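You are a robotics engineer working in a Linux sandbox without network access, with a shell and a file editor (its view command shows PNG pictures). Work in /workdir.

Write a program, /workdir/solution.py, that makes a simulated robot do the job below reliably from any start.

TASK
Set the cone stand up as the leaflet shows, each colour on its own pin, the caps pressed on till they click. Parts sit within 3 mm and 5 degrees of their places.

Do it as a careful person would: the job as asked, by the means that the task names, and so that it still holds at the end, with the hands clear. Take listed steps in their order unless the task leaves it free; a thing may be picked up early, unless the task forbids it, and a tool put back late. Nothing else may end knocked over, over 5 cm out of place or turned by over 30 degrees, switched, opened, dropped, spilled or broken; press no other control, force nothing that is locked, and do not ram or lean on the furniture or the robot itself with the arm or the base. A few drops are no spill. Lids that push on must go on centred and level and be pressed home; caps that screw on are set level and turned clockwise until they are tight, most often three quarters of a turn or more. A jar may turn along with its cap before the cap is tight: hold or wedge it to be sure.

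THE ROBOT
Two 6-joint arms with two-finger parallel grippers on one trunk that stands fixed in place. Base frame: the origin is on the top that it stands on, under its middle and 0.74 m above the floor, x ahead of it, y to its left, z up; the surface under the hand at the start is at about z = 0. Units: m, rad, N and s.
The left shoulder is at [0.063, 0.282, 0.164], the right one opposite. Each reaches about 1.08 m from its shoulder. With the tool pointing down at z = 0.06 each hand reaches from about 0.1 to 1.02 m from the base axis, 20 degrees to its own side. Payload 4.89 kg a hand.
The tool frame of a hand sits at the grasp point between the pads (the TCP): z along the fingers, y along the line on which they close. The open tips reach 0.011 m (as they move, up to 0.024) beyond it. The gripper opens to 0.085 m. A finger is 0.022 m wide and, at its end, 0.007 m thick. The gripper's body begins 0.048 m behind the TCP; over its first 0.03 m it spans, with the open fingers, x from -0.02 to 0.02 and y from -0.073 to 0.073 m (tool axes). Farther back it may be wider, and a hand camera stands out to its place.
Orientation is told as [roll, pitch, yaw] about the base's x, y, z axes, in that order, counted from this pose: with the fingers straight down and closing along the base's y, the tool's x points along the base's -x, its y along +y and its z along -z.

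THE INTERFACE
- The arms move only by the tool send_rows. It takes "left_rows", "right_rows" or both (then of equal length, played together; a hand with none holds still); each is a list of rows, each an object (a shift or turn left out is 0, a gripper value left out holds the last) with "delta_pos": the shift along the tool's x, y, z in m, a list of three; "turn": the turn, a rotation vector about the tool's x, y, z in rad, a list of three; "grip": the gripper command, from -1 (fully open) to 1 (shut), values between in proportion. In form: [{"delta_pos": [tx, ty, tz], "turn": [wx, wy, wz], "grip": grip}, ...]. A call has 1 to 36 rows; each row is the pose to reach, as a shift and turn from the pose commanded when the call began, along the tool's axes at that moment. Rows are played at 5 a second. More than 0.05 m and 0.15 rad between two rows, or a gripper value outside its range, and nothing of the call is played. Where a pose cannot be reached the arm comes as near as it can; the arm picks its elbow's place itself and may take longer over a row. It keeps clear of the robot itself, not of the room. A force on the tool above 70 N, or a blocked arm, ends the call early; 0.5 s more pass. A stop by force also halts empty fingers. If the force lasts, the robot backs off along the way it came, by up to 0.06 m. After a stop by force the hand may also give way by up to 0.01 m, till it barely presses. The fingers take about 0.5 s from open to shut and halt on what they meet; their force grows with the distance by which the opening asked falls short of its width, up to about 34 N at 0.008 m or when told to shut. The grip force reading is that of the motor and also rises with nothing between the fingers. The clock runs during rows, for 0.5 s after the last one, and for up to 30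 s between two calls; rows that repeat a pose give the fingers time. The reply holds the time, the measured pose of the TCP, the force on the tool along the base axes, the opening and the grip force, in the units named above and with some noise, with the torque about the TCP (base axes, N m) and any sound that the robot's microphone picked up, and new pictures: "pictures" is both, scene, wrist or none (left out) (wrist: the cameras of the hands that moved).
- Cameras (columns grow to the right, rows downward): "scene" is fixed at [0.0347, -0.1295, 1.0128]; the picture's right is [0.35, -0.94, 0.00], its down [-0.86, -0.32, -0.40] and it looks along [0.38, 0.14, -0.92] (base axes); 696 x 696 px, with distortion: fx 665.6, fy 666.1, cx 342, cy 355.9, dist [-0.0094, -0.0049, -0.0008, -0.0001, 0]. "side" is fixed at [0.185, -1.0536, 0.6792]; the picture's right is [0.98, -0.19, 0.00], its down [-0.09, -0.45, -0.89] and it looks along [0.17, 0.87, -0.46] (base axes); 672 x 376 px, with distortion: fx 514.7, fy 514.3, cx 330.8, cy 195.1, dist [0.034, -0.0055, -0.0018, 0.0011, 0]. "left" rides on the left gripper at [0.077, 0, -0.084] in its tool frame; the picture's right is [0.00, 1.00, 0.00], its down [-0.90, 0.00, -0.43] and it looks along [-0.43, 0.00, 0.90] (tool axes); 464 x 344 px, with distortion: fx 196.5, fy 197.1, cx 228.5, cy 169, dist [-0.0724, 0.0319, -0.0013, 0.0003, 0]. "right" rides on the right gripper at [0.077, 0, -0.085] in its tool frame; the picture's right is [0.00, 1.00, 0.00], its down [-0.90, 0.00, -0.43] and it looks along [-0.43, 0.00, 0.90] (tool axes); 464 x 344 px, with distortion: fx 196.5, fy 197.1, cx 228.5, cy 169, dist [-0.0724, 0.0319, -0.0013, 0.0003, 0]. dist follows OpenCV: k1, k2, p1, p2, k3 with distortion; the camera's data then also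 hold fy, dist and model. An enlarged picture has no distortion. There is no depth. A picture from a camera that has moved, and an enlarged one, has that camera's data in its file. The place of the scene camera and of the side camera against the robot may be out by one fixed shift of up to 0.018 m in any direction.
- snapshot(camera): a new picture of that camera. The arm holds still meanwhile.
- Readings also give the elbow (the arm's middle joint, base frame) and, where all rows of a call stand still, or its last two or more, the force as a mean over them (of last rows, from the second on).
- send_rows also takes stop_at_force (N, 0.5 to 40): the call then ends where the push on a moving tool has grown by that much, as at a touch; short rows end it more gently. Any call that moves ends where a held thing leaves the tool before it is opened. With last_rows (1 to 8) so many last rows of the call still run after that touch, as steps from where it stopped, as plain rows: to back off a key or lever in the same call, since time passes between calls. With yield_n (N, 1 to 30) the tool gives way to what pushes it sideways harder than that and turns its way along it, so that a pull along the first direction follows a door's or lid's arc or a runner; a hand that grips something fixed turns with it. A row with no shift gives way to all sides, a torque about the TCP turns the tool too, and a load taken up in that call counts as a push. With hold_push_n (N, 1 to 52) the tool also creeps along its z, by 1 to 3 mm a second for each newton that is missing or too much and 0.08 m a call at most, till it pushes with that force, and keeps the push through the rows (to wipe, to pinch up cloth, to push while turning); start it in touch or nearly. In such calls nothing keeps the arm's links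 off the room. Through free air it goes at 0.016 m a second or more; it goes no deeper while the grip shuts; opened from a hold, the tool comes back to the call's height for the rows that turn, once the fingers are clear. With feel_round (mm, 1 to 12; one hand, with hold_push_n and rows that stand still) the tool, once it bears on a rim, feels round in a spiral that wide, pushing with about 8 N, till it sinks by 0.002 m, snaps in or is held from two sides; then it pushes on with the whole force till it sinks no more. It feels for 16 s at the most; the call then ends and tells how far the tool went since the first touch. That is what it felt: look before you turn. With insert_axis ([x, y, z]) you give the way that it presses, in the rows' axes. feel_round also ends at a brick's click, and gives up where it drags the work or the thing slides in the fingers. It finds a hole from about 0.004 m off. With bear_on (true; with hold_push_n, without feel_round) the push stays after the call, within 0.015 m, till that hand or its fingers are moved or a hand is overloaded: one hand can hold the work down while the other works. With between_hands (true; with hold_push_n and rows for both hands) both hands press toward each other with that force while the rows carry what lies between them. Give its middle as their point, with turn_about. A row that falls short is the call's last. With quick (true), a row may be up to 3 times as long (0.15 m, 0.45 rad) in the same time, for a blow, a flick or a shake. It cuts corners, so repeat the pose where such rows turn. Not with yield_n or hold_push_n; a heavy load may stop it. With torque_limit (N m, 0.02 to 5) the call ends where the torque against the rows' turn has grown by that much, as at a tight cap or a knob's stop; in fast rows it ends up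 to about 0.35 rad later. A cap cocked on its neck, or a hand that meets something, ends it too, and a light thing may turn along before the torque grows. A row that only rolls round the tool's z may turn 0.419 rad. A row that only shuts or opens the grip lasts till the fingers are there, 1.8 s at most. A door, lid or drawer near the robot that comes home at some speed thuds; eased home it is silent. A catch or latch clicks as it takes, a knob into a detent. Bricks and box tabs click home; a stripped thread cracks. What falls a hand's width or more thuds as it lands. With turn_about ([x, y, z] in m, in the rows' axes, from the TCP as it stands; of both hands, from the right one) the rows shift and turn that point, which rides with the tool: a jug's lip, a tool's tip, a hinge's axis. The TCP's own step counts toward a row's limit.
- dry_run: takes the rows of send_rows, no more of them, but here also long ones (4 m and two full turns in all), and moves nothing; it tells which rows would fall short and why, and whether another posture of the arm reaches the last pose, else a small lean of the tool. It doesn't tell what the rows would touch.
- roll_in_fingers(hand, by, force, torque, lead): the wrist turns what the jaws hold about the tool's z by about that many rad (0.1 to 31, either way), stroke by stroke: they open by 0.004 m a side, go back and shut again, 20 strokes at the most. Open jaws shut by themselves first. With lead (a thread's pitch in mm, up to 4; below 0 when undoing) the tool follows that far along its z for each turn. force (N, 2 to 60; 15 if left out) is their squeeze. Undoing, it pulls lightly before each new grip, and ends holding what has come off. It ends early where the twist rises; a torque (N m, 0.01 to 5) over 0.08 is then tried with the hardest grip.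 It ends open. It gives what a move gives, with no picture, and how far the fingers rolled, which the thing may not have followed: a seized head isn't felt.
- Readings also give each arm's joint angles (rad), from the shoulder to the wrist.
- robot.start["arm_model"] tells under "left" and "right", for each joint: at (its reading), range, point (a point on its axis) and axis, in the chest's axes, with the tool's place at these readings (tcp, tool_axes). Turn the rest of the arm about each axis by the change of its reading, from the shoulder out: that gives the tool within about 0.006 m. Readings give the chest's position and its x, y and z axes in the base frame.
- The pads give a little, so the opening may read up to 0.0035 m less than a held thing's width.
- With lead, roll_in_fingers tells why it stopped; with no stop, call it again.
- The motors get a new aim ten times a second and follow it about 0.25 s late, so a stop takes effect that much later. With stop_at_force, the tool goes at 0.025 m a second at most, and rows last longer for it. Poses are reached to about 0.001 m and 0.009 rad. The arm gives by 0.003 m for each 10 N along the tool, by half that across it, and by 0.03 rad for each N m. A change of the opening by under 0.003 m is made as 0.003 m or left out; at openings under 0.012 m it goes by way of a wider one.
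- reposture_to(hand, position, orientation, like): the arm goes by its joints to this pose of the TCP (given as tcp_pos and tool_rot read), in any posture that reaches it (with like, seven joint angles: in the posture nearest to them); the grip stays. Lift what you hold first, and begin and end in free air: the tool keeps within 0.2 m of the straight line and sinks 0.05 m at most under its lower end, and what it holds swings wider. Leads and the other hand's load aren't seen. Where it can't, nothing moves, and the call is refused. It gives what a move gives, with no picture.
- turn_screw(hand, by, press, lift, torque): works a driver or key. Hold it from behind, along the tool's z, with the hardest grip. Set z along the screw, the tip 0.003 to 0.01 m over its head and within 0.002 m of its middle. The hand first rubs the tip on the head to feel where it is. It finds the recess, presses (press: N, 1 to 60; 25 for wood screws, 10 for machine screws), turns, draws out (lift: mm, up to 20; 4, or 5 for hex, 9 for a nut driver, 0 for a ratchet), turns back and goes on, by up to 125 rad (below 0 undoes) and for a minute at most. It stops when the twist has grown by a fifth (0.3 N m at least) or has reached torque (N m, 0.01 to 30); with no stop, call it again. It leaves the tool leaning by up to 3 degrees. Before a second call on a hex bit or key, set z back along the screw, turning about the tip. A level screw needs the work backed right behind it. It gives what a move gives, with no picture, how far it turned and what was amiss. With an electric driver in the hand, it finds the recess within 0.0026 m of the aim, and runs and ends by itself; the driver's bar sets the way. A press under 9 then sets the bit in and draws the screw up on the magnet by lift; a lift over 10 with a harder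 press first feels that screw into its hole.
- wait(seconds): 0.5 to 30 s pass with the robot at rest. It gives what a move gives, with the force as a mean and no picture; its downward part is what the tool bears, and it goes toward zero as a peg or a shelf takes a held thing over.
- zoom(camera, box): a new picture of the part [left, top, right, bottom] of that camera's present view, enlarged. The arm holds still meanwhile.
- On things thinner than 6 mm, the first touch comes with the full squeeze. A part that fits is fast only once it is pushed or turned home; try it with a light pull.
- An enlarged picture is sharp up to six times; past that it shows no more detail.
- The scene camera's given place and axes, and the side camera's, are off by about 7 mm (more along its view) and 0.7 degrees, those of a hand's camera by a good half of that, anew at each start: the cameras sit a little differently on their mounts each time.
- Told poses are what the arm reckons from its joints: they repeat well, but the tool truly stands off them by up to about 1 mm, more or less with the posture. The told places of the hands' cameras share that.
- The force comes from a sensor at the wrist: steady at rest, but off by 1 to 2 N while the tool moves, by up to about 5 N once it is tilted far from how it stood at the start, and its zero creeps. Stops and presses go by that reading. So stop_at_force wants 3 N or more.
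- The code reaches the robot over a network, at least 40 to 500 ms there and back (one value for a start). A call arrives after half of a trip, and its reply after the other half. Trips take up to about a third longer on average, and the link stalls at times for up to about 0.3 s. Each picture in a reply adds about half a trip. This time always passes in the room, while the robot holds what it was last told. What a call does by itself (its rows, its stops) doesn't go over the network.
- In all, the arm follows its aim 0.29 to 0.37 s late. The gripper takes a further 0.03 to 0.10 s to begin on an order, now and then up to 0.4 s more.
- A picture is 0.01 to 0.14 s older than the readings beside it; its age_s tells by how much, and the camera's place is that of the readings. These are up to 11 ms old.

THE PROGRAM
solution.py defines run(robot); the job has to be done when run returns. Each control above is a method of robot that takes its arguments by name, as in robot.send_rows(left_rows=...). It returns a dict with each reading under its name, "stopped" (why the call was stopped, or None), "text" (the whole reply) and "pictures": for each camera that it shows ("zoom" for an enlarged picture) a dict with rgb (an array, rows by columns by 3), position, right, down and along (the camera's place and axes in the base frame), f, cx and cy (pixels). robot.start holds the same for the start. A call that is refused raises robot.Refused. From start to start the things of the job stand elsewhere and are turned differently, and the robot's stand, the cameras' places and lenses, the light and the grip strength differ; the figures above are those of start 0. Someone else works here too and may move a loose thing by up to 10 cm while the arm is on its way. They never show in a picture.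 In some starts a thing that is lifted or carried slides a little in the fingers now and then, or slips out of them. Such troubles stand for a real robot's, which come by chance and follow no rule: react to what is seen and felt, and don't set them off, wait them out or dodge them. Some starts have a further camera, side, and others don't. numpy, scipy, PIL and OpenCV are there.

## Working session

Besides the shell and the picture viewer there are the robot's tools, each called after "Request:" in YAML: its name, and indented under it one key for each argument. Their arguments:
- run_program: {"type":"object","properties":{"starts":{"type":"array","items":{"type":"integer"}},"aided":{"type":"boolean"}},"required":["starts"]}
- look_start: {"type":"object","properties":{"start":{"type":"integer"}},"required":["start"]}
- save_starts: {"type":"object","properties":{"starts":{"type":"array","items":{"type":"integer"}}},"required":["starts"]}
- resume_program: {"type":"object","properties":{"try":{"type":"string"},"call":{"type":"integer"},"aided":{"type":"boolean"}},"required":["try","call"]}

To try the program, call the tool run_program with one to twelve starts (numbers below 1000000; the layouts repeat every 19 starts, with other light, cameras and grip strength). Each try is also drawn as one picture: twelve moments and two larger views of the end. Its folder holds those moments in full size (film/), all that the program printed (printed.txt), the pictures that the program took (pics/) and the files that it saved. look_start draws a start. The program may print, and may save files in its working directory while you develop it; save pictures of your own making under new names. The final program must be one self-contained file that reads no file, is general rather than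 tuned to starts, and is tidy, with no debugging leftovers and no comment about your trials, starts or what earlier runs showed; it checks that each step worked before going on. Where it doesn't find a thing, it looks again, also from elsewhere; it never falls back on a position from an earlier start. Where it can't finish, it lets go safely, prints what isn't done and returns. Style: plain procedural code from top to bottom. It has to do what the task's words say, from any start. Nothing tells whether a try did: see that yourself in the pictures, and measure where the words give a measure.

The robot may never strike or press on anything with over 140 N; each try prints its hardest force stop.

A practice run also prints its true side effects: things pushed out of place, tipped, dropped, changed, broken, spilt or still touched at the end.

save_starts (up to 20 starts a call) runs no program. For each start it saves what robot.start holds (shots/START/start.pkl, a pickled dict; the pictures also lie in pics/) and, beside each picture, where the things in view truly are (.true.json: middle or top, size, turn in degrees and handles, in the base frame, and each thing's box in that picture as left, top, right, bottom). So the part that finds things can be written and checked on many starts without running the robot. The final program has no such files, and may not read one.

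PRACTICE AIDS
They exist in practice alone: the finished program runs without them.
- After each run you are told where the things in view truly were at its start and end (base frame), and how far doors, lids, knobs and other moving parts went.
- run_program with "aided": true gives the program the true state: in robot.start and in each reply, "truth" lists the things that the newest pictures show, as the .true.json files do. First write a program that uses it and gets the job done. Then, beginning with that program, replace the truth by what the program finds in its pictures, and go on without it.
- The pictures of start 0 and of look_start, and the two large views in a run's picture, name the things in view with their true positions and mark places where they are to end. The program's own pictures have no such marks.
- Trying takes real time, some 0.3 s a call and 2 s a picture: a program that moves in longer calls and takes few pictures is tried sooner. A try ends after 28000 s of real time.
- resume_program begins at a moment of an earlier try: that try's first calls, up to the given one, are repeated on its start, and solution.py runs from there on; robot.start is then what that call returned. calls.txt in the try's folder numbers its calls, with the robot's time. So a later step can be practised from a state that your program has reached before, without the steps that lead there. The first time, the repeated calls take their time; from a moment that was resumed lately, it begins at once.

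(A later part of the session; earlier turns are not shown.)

```bash
cd /workdir && sed -n 1,700p solution.py
```

```text
"""Assembles the cone stand as its leaflet shows: holders, cones, caps, mast, guide.

The hand cameras survey the table and are calibrated on the stand's base. Every part is
measured by matching the edges of its model, both before it is taken and again in the hand,
is lowered into place under a force limit, and is looked at once more after it is let go.
"""
import itertools

import cv2
import numpy as np
from scipy.linalg import block_diag
from scipy.spatial import cKDTree
from scipy.spatial.transform import Rotation

HANDS = ("left", "right")
OTHER = {"left": "right", "right": "left"}
SIDE = {"left": 1, "right": -1}


class Setback(Exception):
    """A step did not work out and may be tried again."""


# ---------------------------------------------------------------- geometry

UP = np.array([0.0, 0.0, 1.0])
TOOL_DOWN = np.diag([-1.0, 1.0, -1.0])
TWELVE_WAYS = np.arange(12) * np.pi / 6


def pose(position=(0, 0, 0), rotation=None):
    """A 4 x 4 pose."""
    out = np.eye(4)
    out[:3, 3] = position
    if rotation is not None:
        out[:3, :3] = rotation
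    return out


def turn(vector):
    return cv2.Rodrigues(np.asarray(vector, float))[0]


def turn_vector(rotation):
    return Rotation.from_matrix(rotation).as_rotvec()


def nudge(six):
    """The pose made of a shift and a rotation vector."""
    return pose(six[:3], turn(six[3:]))


def inverse(frame):
    return pose(-frame[:3, :3].T @ frame[:3, 3], frame[:3, :3].T)


def place(frame, points):
    """Points of a frame, told in its parent's axes."""
    return np.asarray(points, float) @ frame[:3, :3].T + frame[:3, 3]


def shifted(frame, shift):
    return pose(frame[:3, 3] + shift, frame[:3, :3])


def unit(vectors):
    return vectors / np.maximum(np.linalg.norm(vectors, axis=-1, keepdims=True), 1e-12)


def angle_between(first, second):
    return float(np.arccos(np.clip(unit(first) @ unit(second), -1, 1)))


def heading(vector):
    return float(np.arctan2(vector[1], vector[0]))


def flat_pose(x, y, yaw=0.0, z=0.0):
    return pose((x, y, z), turn(UP * yaw))


def tool_rotation(yaw, lean=0.0):
    """Fingers down, turned by yaw; a positive lean lifts the camera over the fingers."""
    return turn(UP * yaw) @ TOOL_DOWN @ turn((0, lean, 0))


def aligning(source, target):
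    """The shortest rotation that takes one direction to another."""
    axis = np.cross(source, target)
    if np.linalg.norm(axis) < 1e-9:
        axis = np.cross(source, np.roll(source, 1) + (0.1, 0.2, 0.3))
    return turn(unit(axis) * angle_between(source, target))


def between(first, second, share):
    spin = turn_vector(first[:3, :3].T @ second[:3, :3])
    return pose(first[:3, 3] + share * (second[:3, 3] - first[:3, 3]), first[:3, :3] @ turn(spin * share))


def gap(first, second):
    """Distance and angle between two poses."""
    return (float(np.linalg.norm(first[:3, 3] - second[:3, 3])),
            float(np.linalg.norm(turn_vector(first[:3, :3].T @ second[:3, :3]))))


# ---------------------------------------------------------------- shapes

def box(one, other, rounding=0.0):
    """A solid box between two corners, given in mm."""
    low, high = np.minimum(one, other) / 1000, np.maximum(one, other) / 1000
    return {"kind": "box", "centre": (low + high) / 2, "half": (high - low) / 2, "rounding": rounding / 1000,
            "planes": np.vstack([np.c_[np.eye(3), high], np.c_[-np.eye(3), -low]]),
            "corners": np.array(list(itertools.product(*zip(low, high))))}


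def lathe(profile, at=(0, 0)):
    """A convex solid of revolution from (radius, height) pairs, bottom to top, in mm."""
    profile, centre = np.array(profile) / 1000, np.r_[at, 0] / 1000
    angles = np.linspace(0, 2 * np.pi, 20, endpoint=False)
    planes = [[0, 0, -1, -profile[0, 1]], [0, 0, 1, profile[-1, 1]]]
    for (r0, z0), (r1, z1) in zip(profile, profile[1:]):
        outward, upward = unit(np.array([z1 - z0, r0 - r1]))
        normals = np.c_[outward * np.cos(angles), outward * np.sin(angles), np.full(20, upward)]
        planes.extend(np.c_[normals, normals @ centre + 0.987 * outward * r0 + upward * z0])
    corners = [centre + (r * np.cos(a), r * np.sin(a), z) for r, z in profile for a in angles]
    return {"kind": "lathe", "centre": centre, "profile": profile,
            "planes": np.array(planes), "corners": np.array(corners)}


def filler(shape):
    """A solid that takes up room but whose edges are not matched in pictures."""
    return dict(shape, kind="filler")


def hole(centre, radius, square=False, facing=1):
    """The rim of a hole in a face that looks along z (facing 1) or against it (-1), in mm."""
    return {"kind": "hole", "centre": np.array(centre) / 1000, "radius": radius / 1000,
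            "square": square, "facing": facing}


def spread(length, step):
    """Evenly spread shares of a length, clear of its ends."""
    count = int(np.clip(length / step, 3, 240))
    return (np.arange(count) + 0.5) / count


def ring(radius, step):
    angles = 2 * np.pi * spread(2 * np.pi * radius + 8 * step, step)
    return (np.c_[np.cos(angles), np.sin(angles), 0 * angles],
            np.c_[-np.sin(angles), np.cos(angles), 0 * angles])


def box_edges(shape, eye, step):
    """Outline of a box seen from eye; a sharp box also shows its inner edges."""
    half, rounding, axes = shape["half"], shape["rounding"], np.eye(3)
    for along, sign_a, sign_b in itertools.product(range(3), (-1, 1), (-1, 1)):
        a, b = (along + 1) % 3, (along + 2) % 3
        seen = int(sign_a * eye[a] > half[a] - rounding) + int(sign_b * eye[b] > half[b] - rounding)
        if seen == 0 or (seen == 2 and rounding):
            continue
        corner = sign_a * (half[a] - rounding) * axes[a] + sign_b * (half[b] - rounding) * axes[b]
        outward = unit(np.cross(axes[along], eye - corner))
        outward = outward * np.sign(outward @ (sign_a * axes[a] + sign_b * axes[b]))
        length = 2 * (half[along] - 1.5 * rounding)
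        points = corner + rounding * outward + np.outer((spread(length, step) - 0.5) * length, axes[along])
        yield points, np.tile(axes[along], (len(points), 1))


def lathe_edges(shape, eye, step):
    """Rims and flanks of a solid of revolution seen from eye."""
    profile = shape["profile"]
    slopes = np.diff(profile, axis=0)
    normals = np.vstack([[0, -1], unit(np.c_[slopes[:, 1], -slopes[:, 0]]), [0, 1]])
    for index, (radius, height) in enumerate(profile):
        outward, tangents = ring(radius, step)
        points = radius * outward + height * UP
        seen = [np.sum((n[0] * outward + n[1] * UP) * (eye - points), axis=1) > 0
                for n in normals[index:index + 2]]
        keep = (seen[0] | seen[1]) if normals[index] @ normals[index + 1] < 0.92 else (seen[0] ^ seen[1])
        yield points[keep], tangents[keep]
    for (r0, z0), (r1, z1), (outward, upward) in zip(profile, profile[1:], normals[1:]):
        cosine = (r0 * outward - upward * (eye[2] - z0)) / (outward * np.hypot(*eye[:2]) + 1e-12)
        if abs(cosine) < 1:
            for angle in heading(eye) + np.arccos(cosine) * np.array([-1, 1]):
                side = np.array([np.cos(angle), np.sin(angle), 0])
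                start, end = r0 * side + z0 * UP, r1 * side + z1 * UP
                shares = spread(np.linalg.norm(end - start), step)
                yield start + np.outer(shares, end - start), np.tile(unit(end - start), (len(shares), 1))


def hole_edges(shape, eye, step):
    radius = shape["radius"]
    if eye[2] * shape["facing"] < 0.25 * np.linalg.norm(eye):
        return
    if not shape["square"]:
        outward, tangents = ring(radius, step)
        yield radius * outward, tangents
        return
    shares = (spread(4 * radius, step) - 0.5) * 1.5 * radius
    for outward in np.array([(1, 0, 0), (0, 1, 0), (-1, 0, 0), (0, -1, 0)], float):
        tangent = np.cross(UP, outward)
        yield radius * outward + np.outer(shares, tangent), np.tile(tangent, (len(shares), 1))


EDGE_MAKERS = {"box": box_edges, "lathe": lathe_edges, "hole": hole_edges, "filler": lambda *_: ()}


def solids(model):
    return [shape for shape in model if shape["kind"] != "hole"]


def corners_of(model):
    return np.vstack([shape["corners"] for shape in solids(model)])


def distance_to(model, points):
    """A lower bound on how far points are from a model, in its frame; below 0 inside it."""
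    return np.min([(points @ shape["planes"][:, :3].T - shape["planes"][:, 3]).max(axis=-1)
                   for shape in solids(model)], axis=0)


def hidden_by(model, eye, points, margin):
    """Which points lie behind a model, grown by margin, as seen from eye (all in its frame)."""
    hidden = np.zeros(len(points), bool)
    for shape in solids(model):
        normals, offsets = shape["planes"][:, :3], shape["planes"][:, 3] + margin
        rate = (points - eye) @ normals.T
        meet = (offsets - normals @ eye) / np.where(np.abs(rate) < 1e-12, 1e-12, rate)
        enters, leaves = np.where(rate < 0, meet, 0).max(axis=1), np.where(rate >= 0, meet, 1).min(axis=1)
        hidden |= enters.clip(0) < leaves.clip(None, 1)
    return hidden


def model_edges(model, eye, step):
    """Points and tangents of the edges that a model shows to eye."""
    points, tangents = [np.zeros((0, 3))], [np.zeros((0, 3))]
    for shape in model:
        found = list(EDGE_MAKERS[shape["kind"]](shape, eye - shape["centre"], step))
        if found:
            own = np.vstack([edge[0] for edge in found]) + shape["centre"]
            others = [other for other in model if other is not shape and other["kind"] != "filler"]
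            keep = ~hidden_by(others, eye, own, -0.0003)
            points.append(own[keep])
            tangents.append(np.vstack([edge[1] for edge in found])[keep])
    return np.vstack(points), np.vstack(tangents)


# ---------------------------------------------------------------- the parts

PINS = [(-82, -18), (0, -18), (82, -18)]
SOCKET = (0, 44)
PLATE_TOP = 0.018
CONE_ORDER = ("red", "teal", "yellow")

# Each part's z is up once assembled, with the origin in the middle of its underside.
MODELS = {
    "base": [box((-125, -65, 0), (125, 65, 18), 4), box((-13, 31, 13), (13, 57, 58), 1.1),
             hole(SOCKET + (57.8,), 6.37, square=True)]
            + [lathe([(3, 18), (3, 142.5), (1.35, 146)], pin) for pin in PINS],
    "leaflet": [box((-210, 0, 0), (210, 1, 301), 0.4), filler(box((-210, 1, 0), (210, 60, 301))),
                filler(box((-210, 60, 30), (210, 170, 160)))],
    "holder": [lathe([(25, 0), (25, 4)]), lathe([(20.5, 4), (16, 37.8), (14, 41)]),
               hole((0, 0, 41), 3.5), hole((0, 0, 0), 4.5, facing=-1)],
    "cone": [lathe([(24.5, 0), (23.5, 9)]), lathe([(26.3, 9), (29.3, 13.3), (20.4, 98), (12, 102.3)]),
             lathe([(12, 102.3), (10.5, 113.2)]), hole((0, 0, 113.2), 6.85), hole((0, 0, 0), 21, facing=-1)],
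    "cap": [lathe([(16, 0), (16, 10), (13, 13.6)]), hole((0, 0, 0), 4.2, facing=-1)],
    "mast": [box((-6, -6, 0), (6, 6, 250), 1.1)],
    "guide": [box((-95, -12.5, 25.2), (95, 12.5, 30.8), 1.4), box((-12.6, -12.6, 0), (12.6, 12.6, 27), 1.3),
              hole((0, 0, 0.2), 6.37, square=True, facing=-1)]
             + [filler(box((x - 6, -1.5, 30), (x + 6, 1.5, 43))) for x in (-82, 0, 82)],
}
MIDDLES = {kind: np.array(middle) / 1000 for kind, middle in {
    "base": (0, 0, 29), "leaflet": (0, 30, 150.5), "holder": (0, 0, 20.5), "cone": (0, 0, 51.2),
    "cap": (0, 0, 6.8), "mast": (0, 0, 125), "guide": (0, 0, 23)}.items()}

# Spheres (x, y, z, radius in mm) that enclose a part while it is carried.
LOAD_SPHERES = {
    "holder": [(0, 0, 8, 27), (0, 0, 26, 22)],
    "cone": [(0, 0, 15, 32), (0, 0, 45, 30), (0, 0, 75, 27), (0, 0, 97, 22)],
    "cap": [(0, 0, 6, 18)],
    "mast": [(0, 0, z, 11) for z in np.linspace(5, 245, 17)],
    "guide": [(x, 0, 30, 17) for x in np.linspace(-86, 86, 11)] + [(0, 0, 10, 21)],
}


def symmetries(kind):
    """Poses in a part's frame that leave it looking the same."""
    count = {"mast": 4, "guide": 2}.get(kind, 24)
    spins = [flat_pose(0, 0, 2 * np.pi * index / count) for index in range(count)]
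    if kind == "mast":
        spins += [pose((0, 0, 0.25), turn((np.pi, 0, 0))) @ spin for spin in spins]
    return spins


def resting(kind, rotation):
    """The pose of a part that rests on the table, turned so, with its middle over the origin."""
    middle = rotation @ MIDDLES[kind]
    return pose((-middle[0], -middle[1], -(corners_of(MODELS[kind]) @ rotation[2]).min()), rotation)


def lying(kind, degrees, axis=(0, 1, 0)):
    return resting(kind, turn(np.radians(degrees) * np.array(axis)))


# The ways in which each part can rest, the usual one first.
RESTS = {
    "base": [pose()],
    "leaflet": [pose((0, -0.0965, 0), turn((-np.radians(30), 0, 0)))],
    "holder": [lying("holder", 0), lying("holder", 180), lying("holder", 105)],
    "cone": [lying("cone", 0), lying("cone", 96)],
    "cap": [lying("cap", 0), lying("cap", 180), lying("cap", 90)],
    "mast": [lying("mast", 90)],
    "guide": [lying("guide", 0), lying("guide", 90, (1, 0, 0)), lying("guide", 17),
              lying("guide", 132, (1, 0, 0))],
}

# The robot's own camera post.
POST = [lathe([(58, 0), (58, 90)], (-10, 0)), box((-110, -30, 85), (74, 30, 118)),
        box((-70, -25, 110), (12, 25, 220)), box((-110, -25, 220), (-15, 25, 400)),
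        box((-220, -25, 400), (-55, 25, 720)), box((-230, -80, 700), (-20, 80, 900))]


def new_part(kind, colour):
    return {"kind": kind, "colour": colour, "model": MODELS[kind], "pose": None, "last_seen": None,
            "searches": 0, "hand": None, "grip": None, "width": None, "direct": False, "bound_for": None,
            "seat": None, "pressed": False, "attempts": 0}


def name_of(part):
    return f"{part['colour']} cone" if part["kind"] == "cone" else part["kind"]


def middle_of(part, at=None):
    return place(part["pose"] if at is None else at, MIDDLES[part["kind"]])


def known(job, without=()):
    """Everything whose place is known."""
    return [part for part in job["parts"] if part["pose"] is not None and all(part is not p for p in without)]


def outline(part, at):
    """Points along the edges that a part shows from above."""
    eye = place(inverse(at), middle_of(part, at) + UP)
    return place(at, model_edges(part["model"], eye, 0.01)[0])


def room_round(job, part, points):
    """How far some points are from everything but a part; below 0 inside another thing."""
    things = [(other["model"], other["pose"]) for other in known(job, [part])] + [(POST, pose())]
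    return np.min([distance_to(model, place(inverse(at), points)).min(axis=-1) for model, at in things], axis=0)


def load_of(job, hand):
    return next((part for part in job["parts"] if part["hand"] == hand), None)


def lose(part):
    """Notes that a part is no longer where it was."""
    part.update(last_seen=middle_of(part), hand=None, seat=None, pose=None, pressed=False, searches=0)


def riders(job, part, at):
    """The parts that are fitted to a part, each with where it would be if that part were at a pose."""
< truncated lines 365-397 >
...of(job, hand):
    return float(np.clip(job["state"][f"{hand}_gripper_width"], 0, FULLY_OPEN))


def finger_tip(opening):
    """How far the tips reach beyond the TCP."""
    return 0.024 - 0.057 + np.sqrt(0.057 ** 2 - (opening / 2 - 0.006) ** 2)


def gripper_model(opening):
    """What the hand's own camera sees of the gripper."""
    half, tip = 500 * opening, 1000 * finger_tip(opening)
    model = [box((-19, -44, -72), (19, 44, -57))]
    for side in (-1, 1):
        model += [box((-11, side * half, tip - 39), (11, side * (half + 8), tip)),
                  box((-8, side * half, tip - 39), (8, side * (half + 14), tip - 5)),
                  box((-15, side * (half - 1), -72), (15, side * 76, tip - 37)),
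                  box((-19, side * (half / 2 - 1), -72), (19, side * (half + 10), tip - 58))]
    return model


def hand_spheres(opening, load=None, grip=None):
    """Rows of x, y, z and radius in the tool's frame; the first twelve are the finger pads."""
    half, tip = 500 * opening, 1000 * finger_tip(opening)
    spheres = [(x, side * (half + y), tip - z, radius) for side in (-1, 1) for x in (-6, 6)
               for y, z, radius in ((4, 4, 5.5), (6.5, 14, 7.5), (6.5, 28, 7.5))]
    for side in (-1, 1):
        near = np.array([0, side * (half + 23), tip - 51])
        far = np.array([0, side * 57, -68 - 20 * (opening / FULLY_OPEN) ** 2])
        spheres += [(*(near + share * (far - near)), 14) for share in (0, 0.5, 1)]
        spheres += [(0, side * (half + 8), tip - 45, 14), (0, side * 22, -72, 23)]
    spheres += [(0, 0, -68, 22), (-42, 0, -95, 22), (-42, 0, -108, 22), (81, 0, -99, 20), (55, 0, -114, 10)]
    spheres += [(0, 0, -z, 44) for z in (122, 150, 180)]
    spheres = np.array(spheres, float) / 1000
    if load is not None:
        carried = np.array(LOAD_SPHERES[load["kind"]], float) / 1000
        spheres = np.vstack([spheres, np.c_[place(grip, carried[:, :3]), carried[:, 3]]])
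    return spheres


def level_axes(azimuth):
    ahead = np.c_[np.cos(azimuth), np.sin(azimuth), 0 * azimuth]
    return ahead, np.cross(UP, ahead)


def joints_for(job, hand, tools):
    """Joint angles, elbow up, for tool poses; NaN out of reach."""
    tools = np.asarray(tools).reshape(-1, 4, 4)
    along, across = tools[:, :3, 2], tools[:, :3, 0]
    out = tools[:, :3, 3] - HAND_LENGTH * along - job["feet"][hand] - SHOULDER_HEIGHT * UP
    with np.errstate(invalid="ignore"):
        azimuth = np.arctan2(out[:, 1], out[:, 0]) + SIDE[hand] * np.arcsin(WRIST_OFFSET / np.hypot(*out.T[:2]))
        ahead, left = level_axes(azimuth)
        link = unit(np.cross(along, left))
        forward, upward = np.sum((out - WRIST_LINK * link) * ahead, axis=1), (out - WRIST_LINK * link)[:, 2]
        bend = np.arccos((forward ** 2 + upward ** 2 - UPPER_ARM ** 2 - FOREARM ** 2) / (2 * UPPER_ARM * FOREARM))
    lift = np.arctan2(forward, upward) - np.arctan2(FOREARM * np.sin(bend), UPPER_ARM + FOREARM * np.cos(bend))
    pitch = np.arctan2(-link[:, 2], np.sum(link * ahead, axis=1))
    roll = np.arctan2(np.sum(np.cross(-link, across) * along, axis=1), -np.sum(link * across, axis=1))
    return np.c_[azimuth, lift, bend, lift + bend - pitch, np.arccos(np.sum(along * left, axis=1).clip(-1, 1)), roll]


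def arm_chain(job, hand, joints):
    """For rows of joint angles: the tool poses, and centres and radii of spheres from foot to wrist."""
    azimuth, lift, bend, nod, swivel, roll = np.atleast_2d(joints).T[:, :, None]
    ahead, left = level_axes(azimuth[:, 0])
    inward = -SIDE[hand] * left
    link = np.cos(lift + bend - nod) * ahead - np.sin(lift + bend - nod) * UP
    along = np.cos(swivel) * left + np.sin(swivel) * np.cross(left, link)
    across = -np.cos(roll) * link - np.sin(roll) * np.cross(along, link)
    shoulder = job["feet"][hand] + SHOULDER_HEIGHT * UP + 0 * ahead
    elbow = shoulder + UPPER_ARM * (np.sin(lift) * ahead + np.cos(lift) * UP)
    cuff = elbow + FOREARM * (np.sin(lift + bend) * ahead + np.cos(lift + bend) * UP)
    wrist = cuff + WRIST_OFFSET * inward + WRIST_LINK * link
    tools = np.tile(np.eye(4), (len(wrist), 1, 1))
    tools[:, :3] = np.stack([across, np.cross(along, across), along, wrist + HAND_LENGTH * along], axis=-1)

    stretches = [(shoulder - 0.134 * UP, shoulder, 3, 0.075),
                 (shoulder + 0.07 * inward, shoulder + 0.16 * inward, 4, 0.064),
                 (shoulder + SHOULDER_OFFSET * inward, elbow + SHOULDER_OFFSET * inward, 9, 0.056),
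                 (elbow + 0.16 * inward, elbow, 5, 0.066), (elbow, cuff, 10, 0.048),
                 (cuff - 0.005 * inward, cuff + WRIST_OFFSET * inward, 4, 0.05),
                 (wrist - 0.115 * link, wrist - 0.05 * link, 2, 0.052),
                 (wrist - 0.015 * along, wrist + 0.03 * along, 2, 0.052)]
    centres = [first + share * (last - first) for first, last, count, _ in stretches
               for share in np.linspace(0, 1, count)]
    radii = [radius for _, _, count, radius in stretches for _ in range(count)]
    return tools, np.stack(centres, axis=1), np.array(radii)


def arm_spheres(job, hand, joints, own=None):
    """Centres and radii of the spheres round an arm; own, if given, are those of its hand and load."""
    if own is None:
        load = load_of(job, hand)
        own = hand_spheres(opening_of(job, hand), load, load and load["grip"])
    tools, centres, radii = arm_chain(job, hand, joints)
    in_room = np.einsum("nij,kj->nki", tools[:, :3, :3], own[:, :3]) + tools[:, None, :3, 3]
    return np.nan_to_num(np.concatenate([centres, in_room], axis=1), nan=-9.0), np.r_[radii, own[:, 3]]


def standing_spheres(job, hand):
    centres, radii = arm_spheres(job, hand, joints_for(job, hand, tool(job, hand)))
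    return centres[0], radii


def sphere_gaps(centres, radii, other_centres, other_radii):
    """For each posture, the least gap between two sets of spheres."""
    squares = (np.sum(centres ** 2, axis=-1)[..., None] + np.sum(other_centres ** 2, axis=-1)[..., None, :]
               - 2 * centres @ np.swapaxes(other_centres, -1, -2))
    return (np.sqrt(squares.clip(0)) - radii[:, None] - other_radii).min(axis=(1, 2))


def model_gaps(model, at, centres, radii):
    """For each posture, the least gap between its spheres and a model."""
    local = place(inverse(at), centres)
    corners = corners_of(model)
    gaps = np.linalg.norm(local - local.clip(corners.min(axis=0), corners.max(axis=0)), axis=-1)
    near = gaps - radii < 0.04
    gaps[near] = np.maximum(distance_to(model, local[near]), np.where(gaps[near] > 0, gaps[near], -1))
    return (gaps - radii).min(axis=1)


def room_gaps(job, joints, centres, radii, without=(), landing=None):
    """For each posture, the gaps to the clutter, the table, the walls, the robot's fixed parts and every thing.

    When landing, on "table" or "stand", the pads may come close to the table and the load may touch that.
    """
    in_range = np.all((joints > JOINT_RANGES[:, 0]) & (joints < JOINT_RANGES[:, 1]), axis=1)
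    heights = centres[..., 2] - radii
    heights[:, :SHOULDER] = 1
    if landing:
        heights[:, HAND:HAND + 12] = heights[:, LOAD:] = 1
    moving, sizes = centres[:, SHOULDER:], radii[SHOULDER:]
    gaps = [(job["clutter"].query(moving, distance_upper_bound=0.15)[0] - sizes).min(axis=1).clip(None, 1),
            np.where(in_range, 1.0, -1.0), heights.min(axis=1),
            (job["walls"] - WALL_DOUBT - moving[..., :2] - sizes[:, None]).min(axis=(1, 2)),
            model_gaps(POST, pose(), moving, sizes),
            sphere_gaps(centres[:, WRIST:], radii[WRIST:], centres[:, :ELBOW], radii[:ELBOW])]
    for part in known(job, without):
        if not part["hand"]:
            end = LOAD if landing == "stand" and (part is job["base"] or part["seat"]) else None
            gaps.append(model_gaps(part["model"], part["pose"], centres[:, SHOULDER:end], radii[SHOULDER:end]))
    return np.stack(gaps, axis=1)


def danger(gaps):
    """A cost that rises as a gap closes."""
    return np.exp(-gaps.clip(-0.04) / 0.012)


def risk(gaps):
    """A cost for each posture, very high where a gap is shut; the clutter's map errs on the safe side."""
    return danger(gaps).sum(axis=-1) + BLOCKED * (gaps[..., 1:].min(axis=-1) < 0.001)


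def parkings(job, hand):
    """Postures in which an arm can wait, its hand held high."""
    outward = (0.0, 0.3, -0.3, -0.6, 0.7, 1.1, 1.6, 2.1)
    joints = np.array([(SIDE[hand] * azimuth, lift, bend, lift + bend, np.pi / 2, 0)
                       for lift, bend in ((-0.3, 1.6), (-0.65, 1.6)) for azimuth in outward])
    return joints[room_gaps(job, joints, *arm_spheres(job, hand, joints)).min(axis=1) > 0.005]


def prospects(job, hand, columns, own=None, without=(), landing=None):
    """For each run of tool poses, its risk with the other arm parked as well as it can be."""
    count = len(columns)
    joints = joints_for(job, hand, columns)
    centres, radii = arm_spheres(job, hand, joints, own)
    gaps = room_gaps(job, joints, centres, radii, without, landing)
    costs = risk(gaps.reshape(count, -1, gaps.shape[1]).min(axis=1))
    steps = np.abs(np.diff(joints.reshape(count, -1, 6), axis=1)).max(axis=(1, 2), initial=0)
    costs += BLOCKED * (steps > 1) + 0.02 * np.nan_to_num(np.abs(joints[:, 5])).reshape(count, -1).max(axis=1)
    open_runs = np.flatnonzero(costs < BLOCKED)
    if len(open_runs):
        centres = centres.reshape(count, -1, *centres.shape[1:])[open_runs][:, [0, -1]].reshape(-1, *centres.shape[1:])
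        others, sizes = arm_spheres(job, OTHER[hand], parkings(job, OTHER[hand]))
        apart = [sphere_gaps(centres, radii, other, sizes).reshape(-1, 2).min(axis=1) for other in others]
        widest = np.max(apart, axis=0, initial=0) - 0.01
        costs[open_runs] += danger(widest) + BLOCKED * (widest < 0.001)
    return costs


# ---------------------------------------------------------------- moving

def send(job, **rows):
    """Has the robot play rows, and takes in its reply."""
    try:
        job["state"] = job["robot"].send_rows(**rows)
    except job["robot"].Refused as refusal:
        raise Setback(f"a move was refused: {refusal}") from refusal
    job["sounds"].append(str(job["state"].get("heard", "")))
    for part in job["parts"]:
        if part["hand"]:
            part["pose"] = tool(job, part["hand"]) @ part["grip"]


def rows_to(job, hand, tools):
    """Rows through a run of poses; their turns go on smoothly past half a revolution."""
    rows, spin = [], np.zeros(3)
    for step in inverse(tool(job, hand)) @ np.asarray(tools):
        short = turn_vector(step[:3, :3])
        spin = min(short, short - 2 * np.pi * unit(short), key=lambda vector: np.linalg.norm(vector - spin))
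        rows.append({"delta_pos": step[:3, 3].tolist(), "turn": spin.tolist()})
    return {f"{hand}_rows": rows}


def check_load(job, hand):
    load = load_of(job, hand)
    if load and opening_of(job, hand) < load["width"] - 0.008:
        lose(load)
        raise Setback(f"the {name_of(load)} slipped out of the {hand} hand")


def play(job, hand, tools, **options):
    """Runs the tool through poses; tells whether a touch or a block stopped it."""
    most = 36 if options else 24
    for first in range(0, len(tools), most):
        send(job, **rows_to(job, hand, tools[first:first + most]), **options)
        check_load(job, hand)
        if job["state"]["stopped"]:
            return True
    return False


def line(start, end, step=0.03):
    distance, angle = gap(start, end)
    count = int(max(distance / step, angle / 0.1)) + 1
    return [between(start, end, (index + 1) / count) for index in range(count)]


def glide(job, hand, target):
    """A straight move through free air."""
    if play(job, hand, line(tool(job, hand), target)) or gap(tool(job, hand), target)[0] > 0.008:
        raise Setback(f"the {hand} arm was held up")


def rise(job, hand, height):
    glide(job, hand, shifted(tool(job, hand), height * UP))


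def feel_down(job, hand, depth, step, force):
    """Lowers the tool in small steps and tells whether it met that force; it is left unstrained."""
    if depth <= 0:
        return False
    start = tool(job, hand)
    if play(job, hand, line(start, shifted(start, -depth * UP), step), stop_at_force=force):
        return True
    strain = tool(job, hand)[2, 3] - (start[2, 3] - depth)
    if strain > 0.002:
        play(job, hand, [shifted(tool(job, hand), strain * UP)])
    return False


def settle(job, hand, target, point=(0, 0, 0), tolerance=0.0003):
    """Goes to a pose close by, then shifts until a point of the tool's frame is where it belongs."""
    glide(job, hand, target)
    for _ in range(4):
        miss = place(target, point) - place(tool(job, hand), point)
        if np.linalg.norm(miss) < tolerance:
            break
        glide(job, hand, shifted(tool(job, hand), miss))


def set_opening(job, hand, opening):
    grip = float(np.clip(1 - 2 * opening / FULLY_OPEN, -1, 1))
    send(job, **{f"{hand}_rows": [{"grip": grip}]})


def in_reach(job, hand, tools):
    """Asks the robot whether it could follow a run of poses."""
    chosen = [tools[index] for index in np.unique(np.linspace(len(tools) - 1, 0, 30).astype(int))]
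    try:
        return "fall short" not in job["robot"].dry_run(**rows_to(job, hand, chosen))["text"]
    except job["robot"].Refused:
        return False


def swing(job, hand, first, last):
    """Evenly spaced postures from one to another, close enough to be played as rows."""
    joints = np.linspace(first, last, 20)
    tools = arm_chain(job, hand, joints)[0]
    shifts = np.linalg.norm(np.diff(tools[:, :3, 3], axis=0), axis=1)
    turns = np.linalg.norm(np.diff(tools[:, :3, :3], axis=0), axis=(1, 2)) / np.sqrt(2)
    count = int(max(19 * shifts.max() / 0.04, 19 * turns.max() / 0.12, np.abs(last - first).max() / 0.12)) + 1
    return np.linspace(first, last, count + 1)[1:]


def route_cost(job, hand, legs):
    """The length of a route, weighed by its risk and by how low it sweeps over the table."""
    joints = np.vstack([joints_for(job, hand, tool(job, hand))] + legs)
    joints = np.vstack([np.linspace(first, last, 2, endpoint=False) for first, last in zip(joints, joints[1:])])
    steps = np.abs(np.diff(joints, axis=0, append=joints[-1:])).max(axis=1)
    if not steps.max() < 0.5:
        return np.inf
    centres, radii = arm_spheres(job, hand, joints)
    gaps = np.c_[room_gaps(job, joints, centres, radii),
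                 sphere_gaps(centres, radii, *standing_spheres(job, OTHER[hand])) - 0.01]
    gaps = gaps + (0.0015 - gaps[0]).clip(0)
    lowest = (centres[:, HAND:, 2] - radii[HAND:]).min(axis=1)
    sweep = np.linalg.norm(np.diff(centres[:, HAND:, :2], axis=0, append=centres[-1:, HAND:, :2]), axis=-1).max(axis=1)
    hazard = risk(gaps)
    return steps @ (1 + 25 * hazard) + BLOCKED * (hazard.max() >= BLOCKED) + 400 * sweep @ (0.17 - lowest).clip(0)
```

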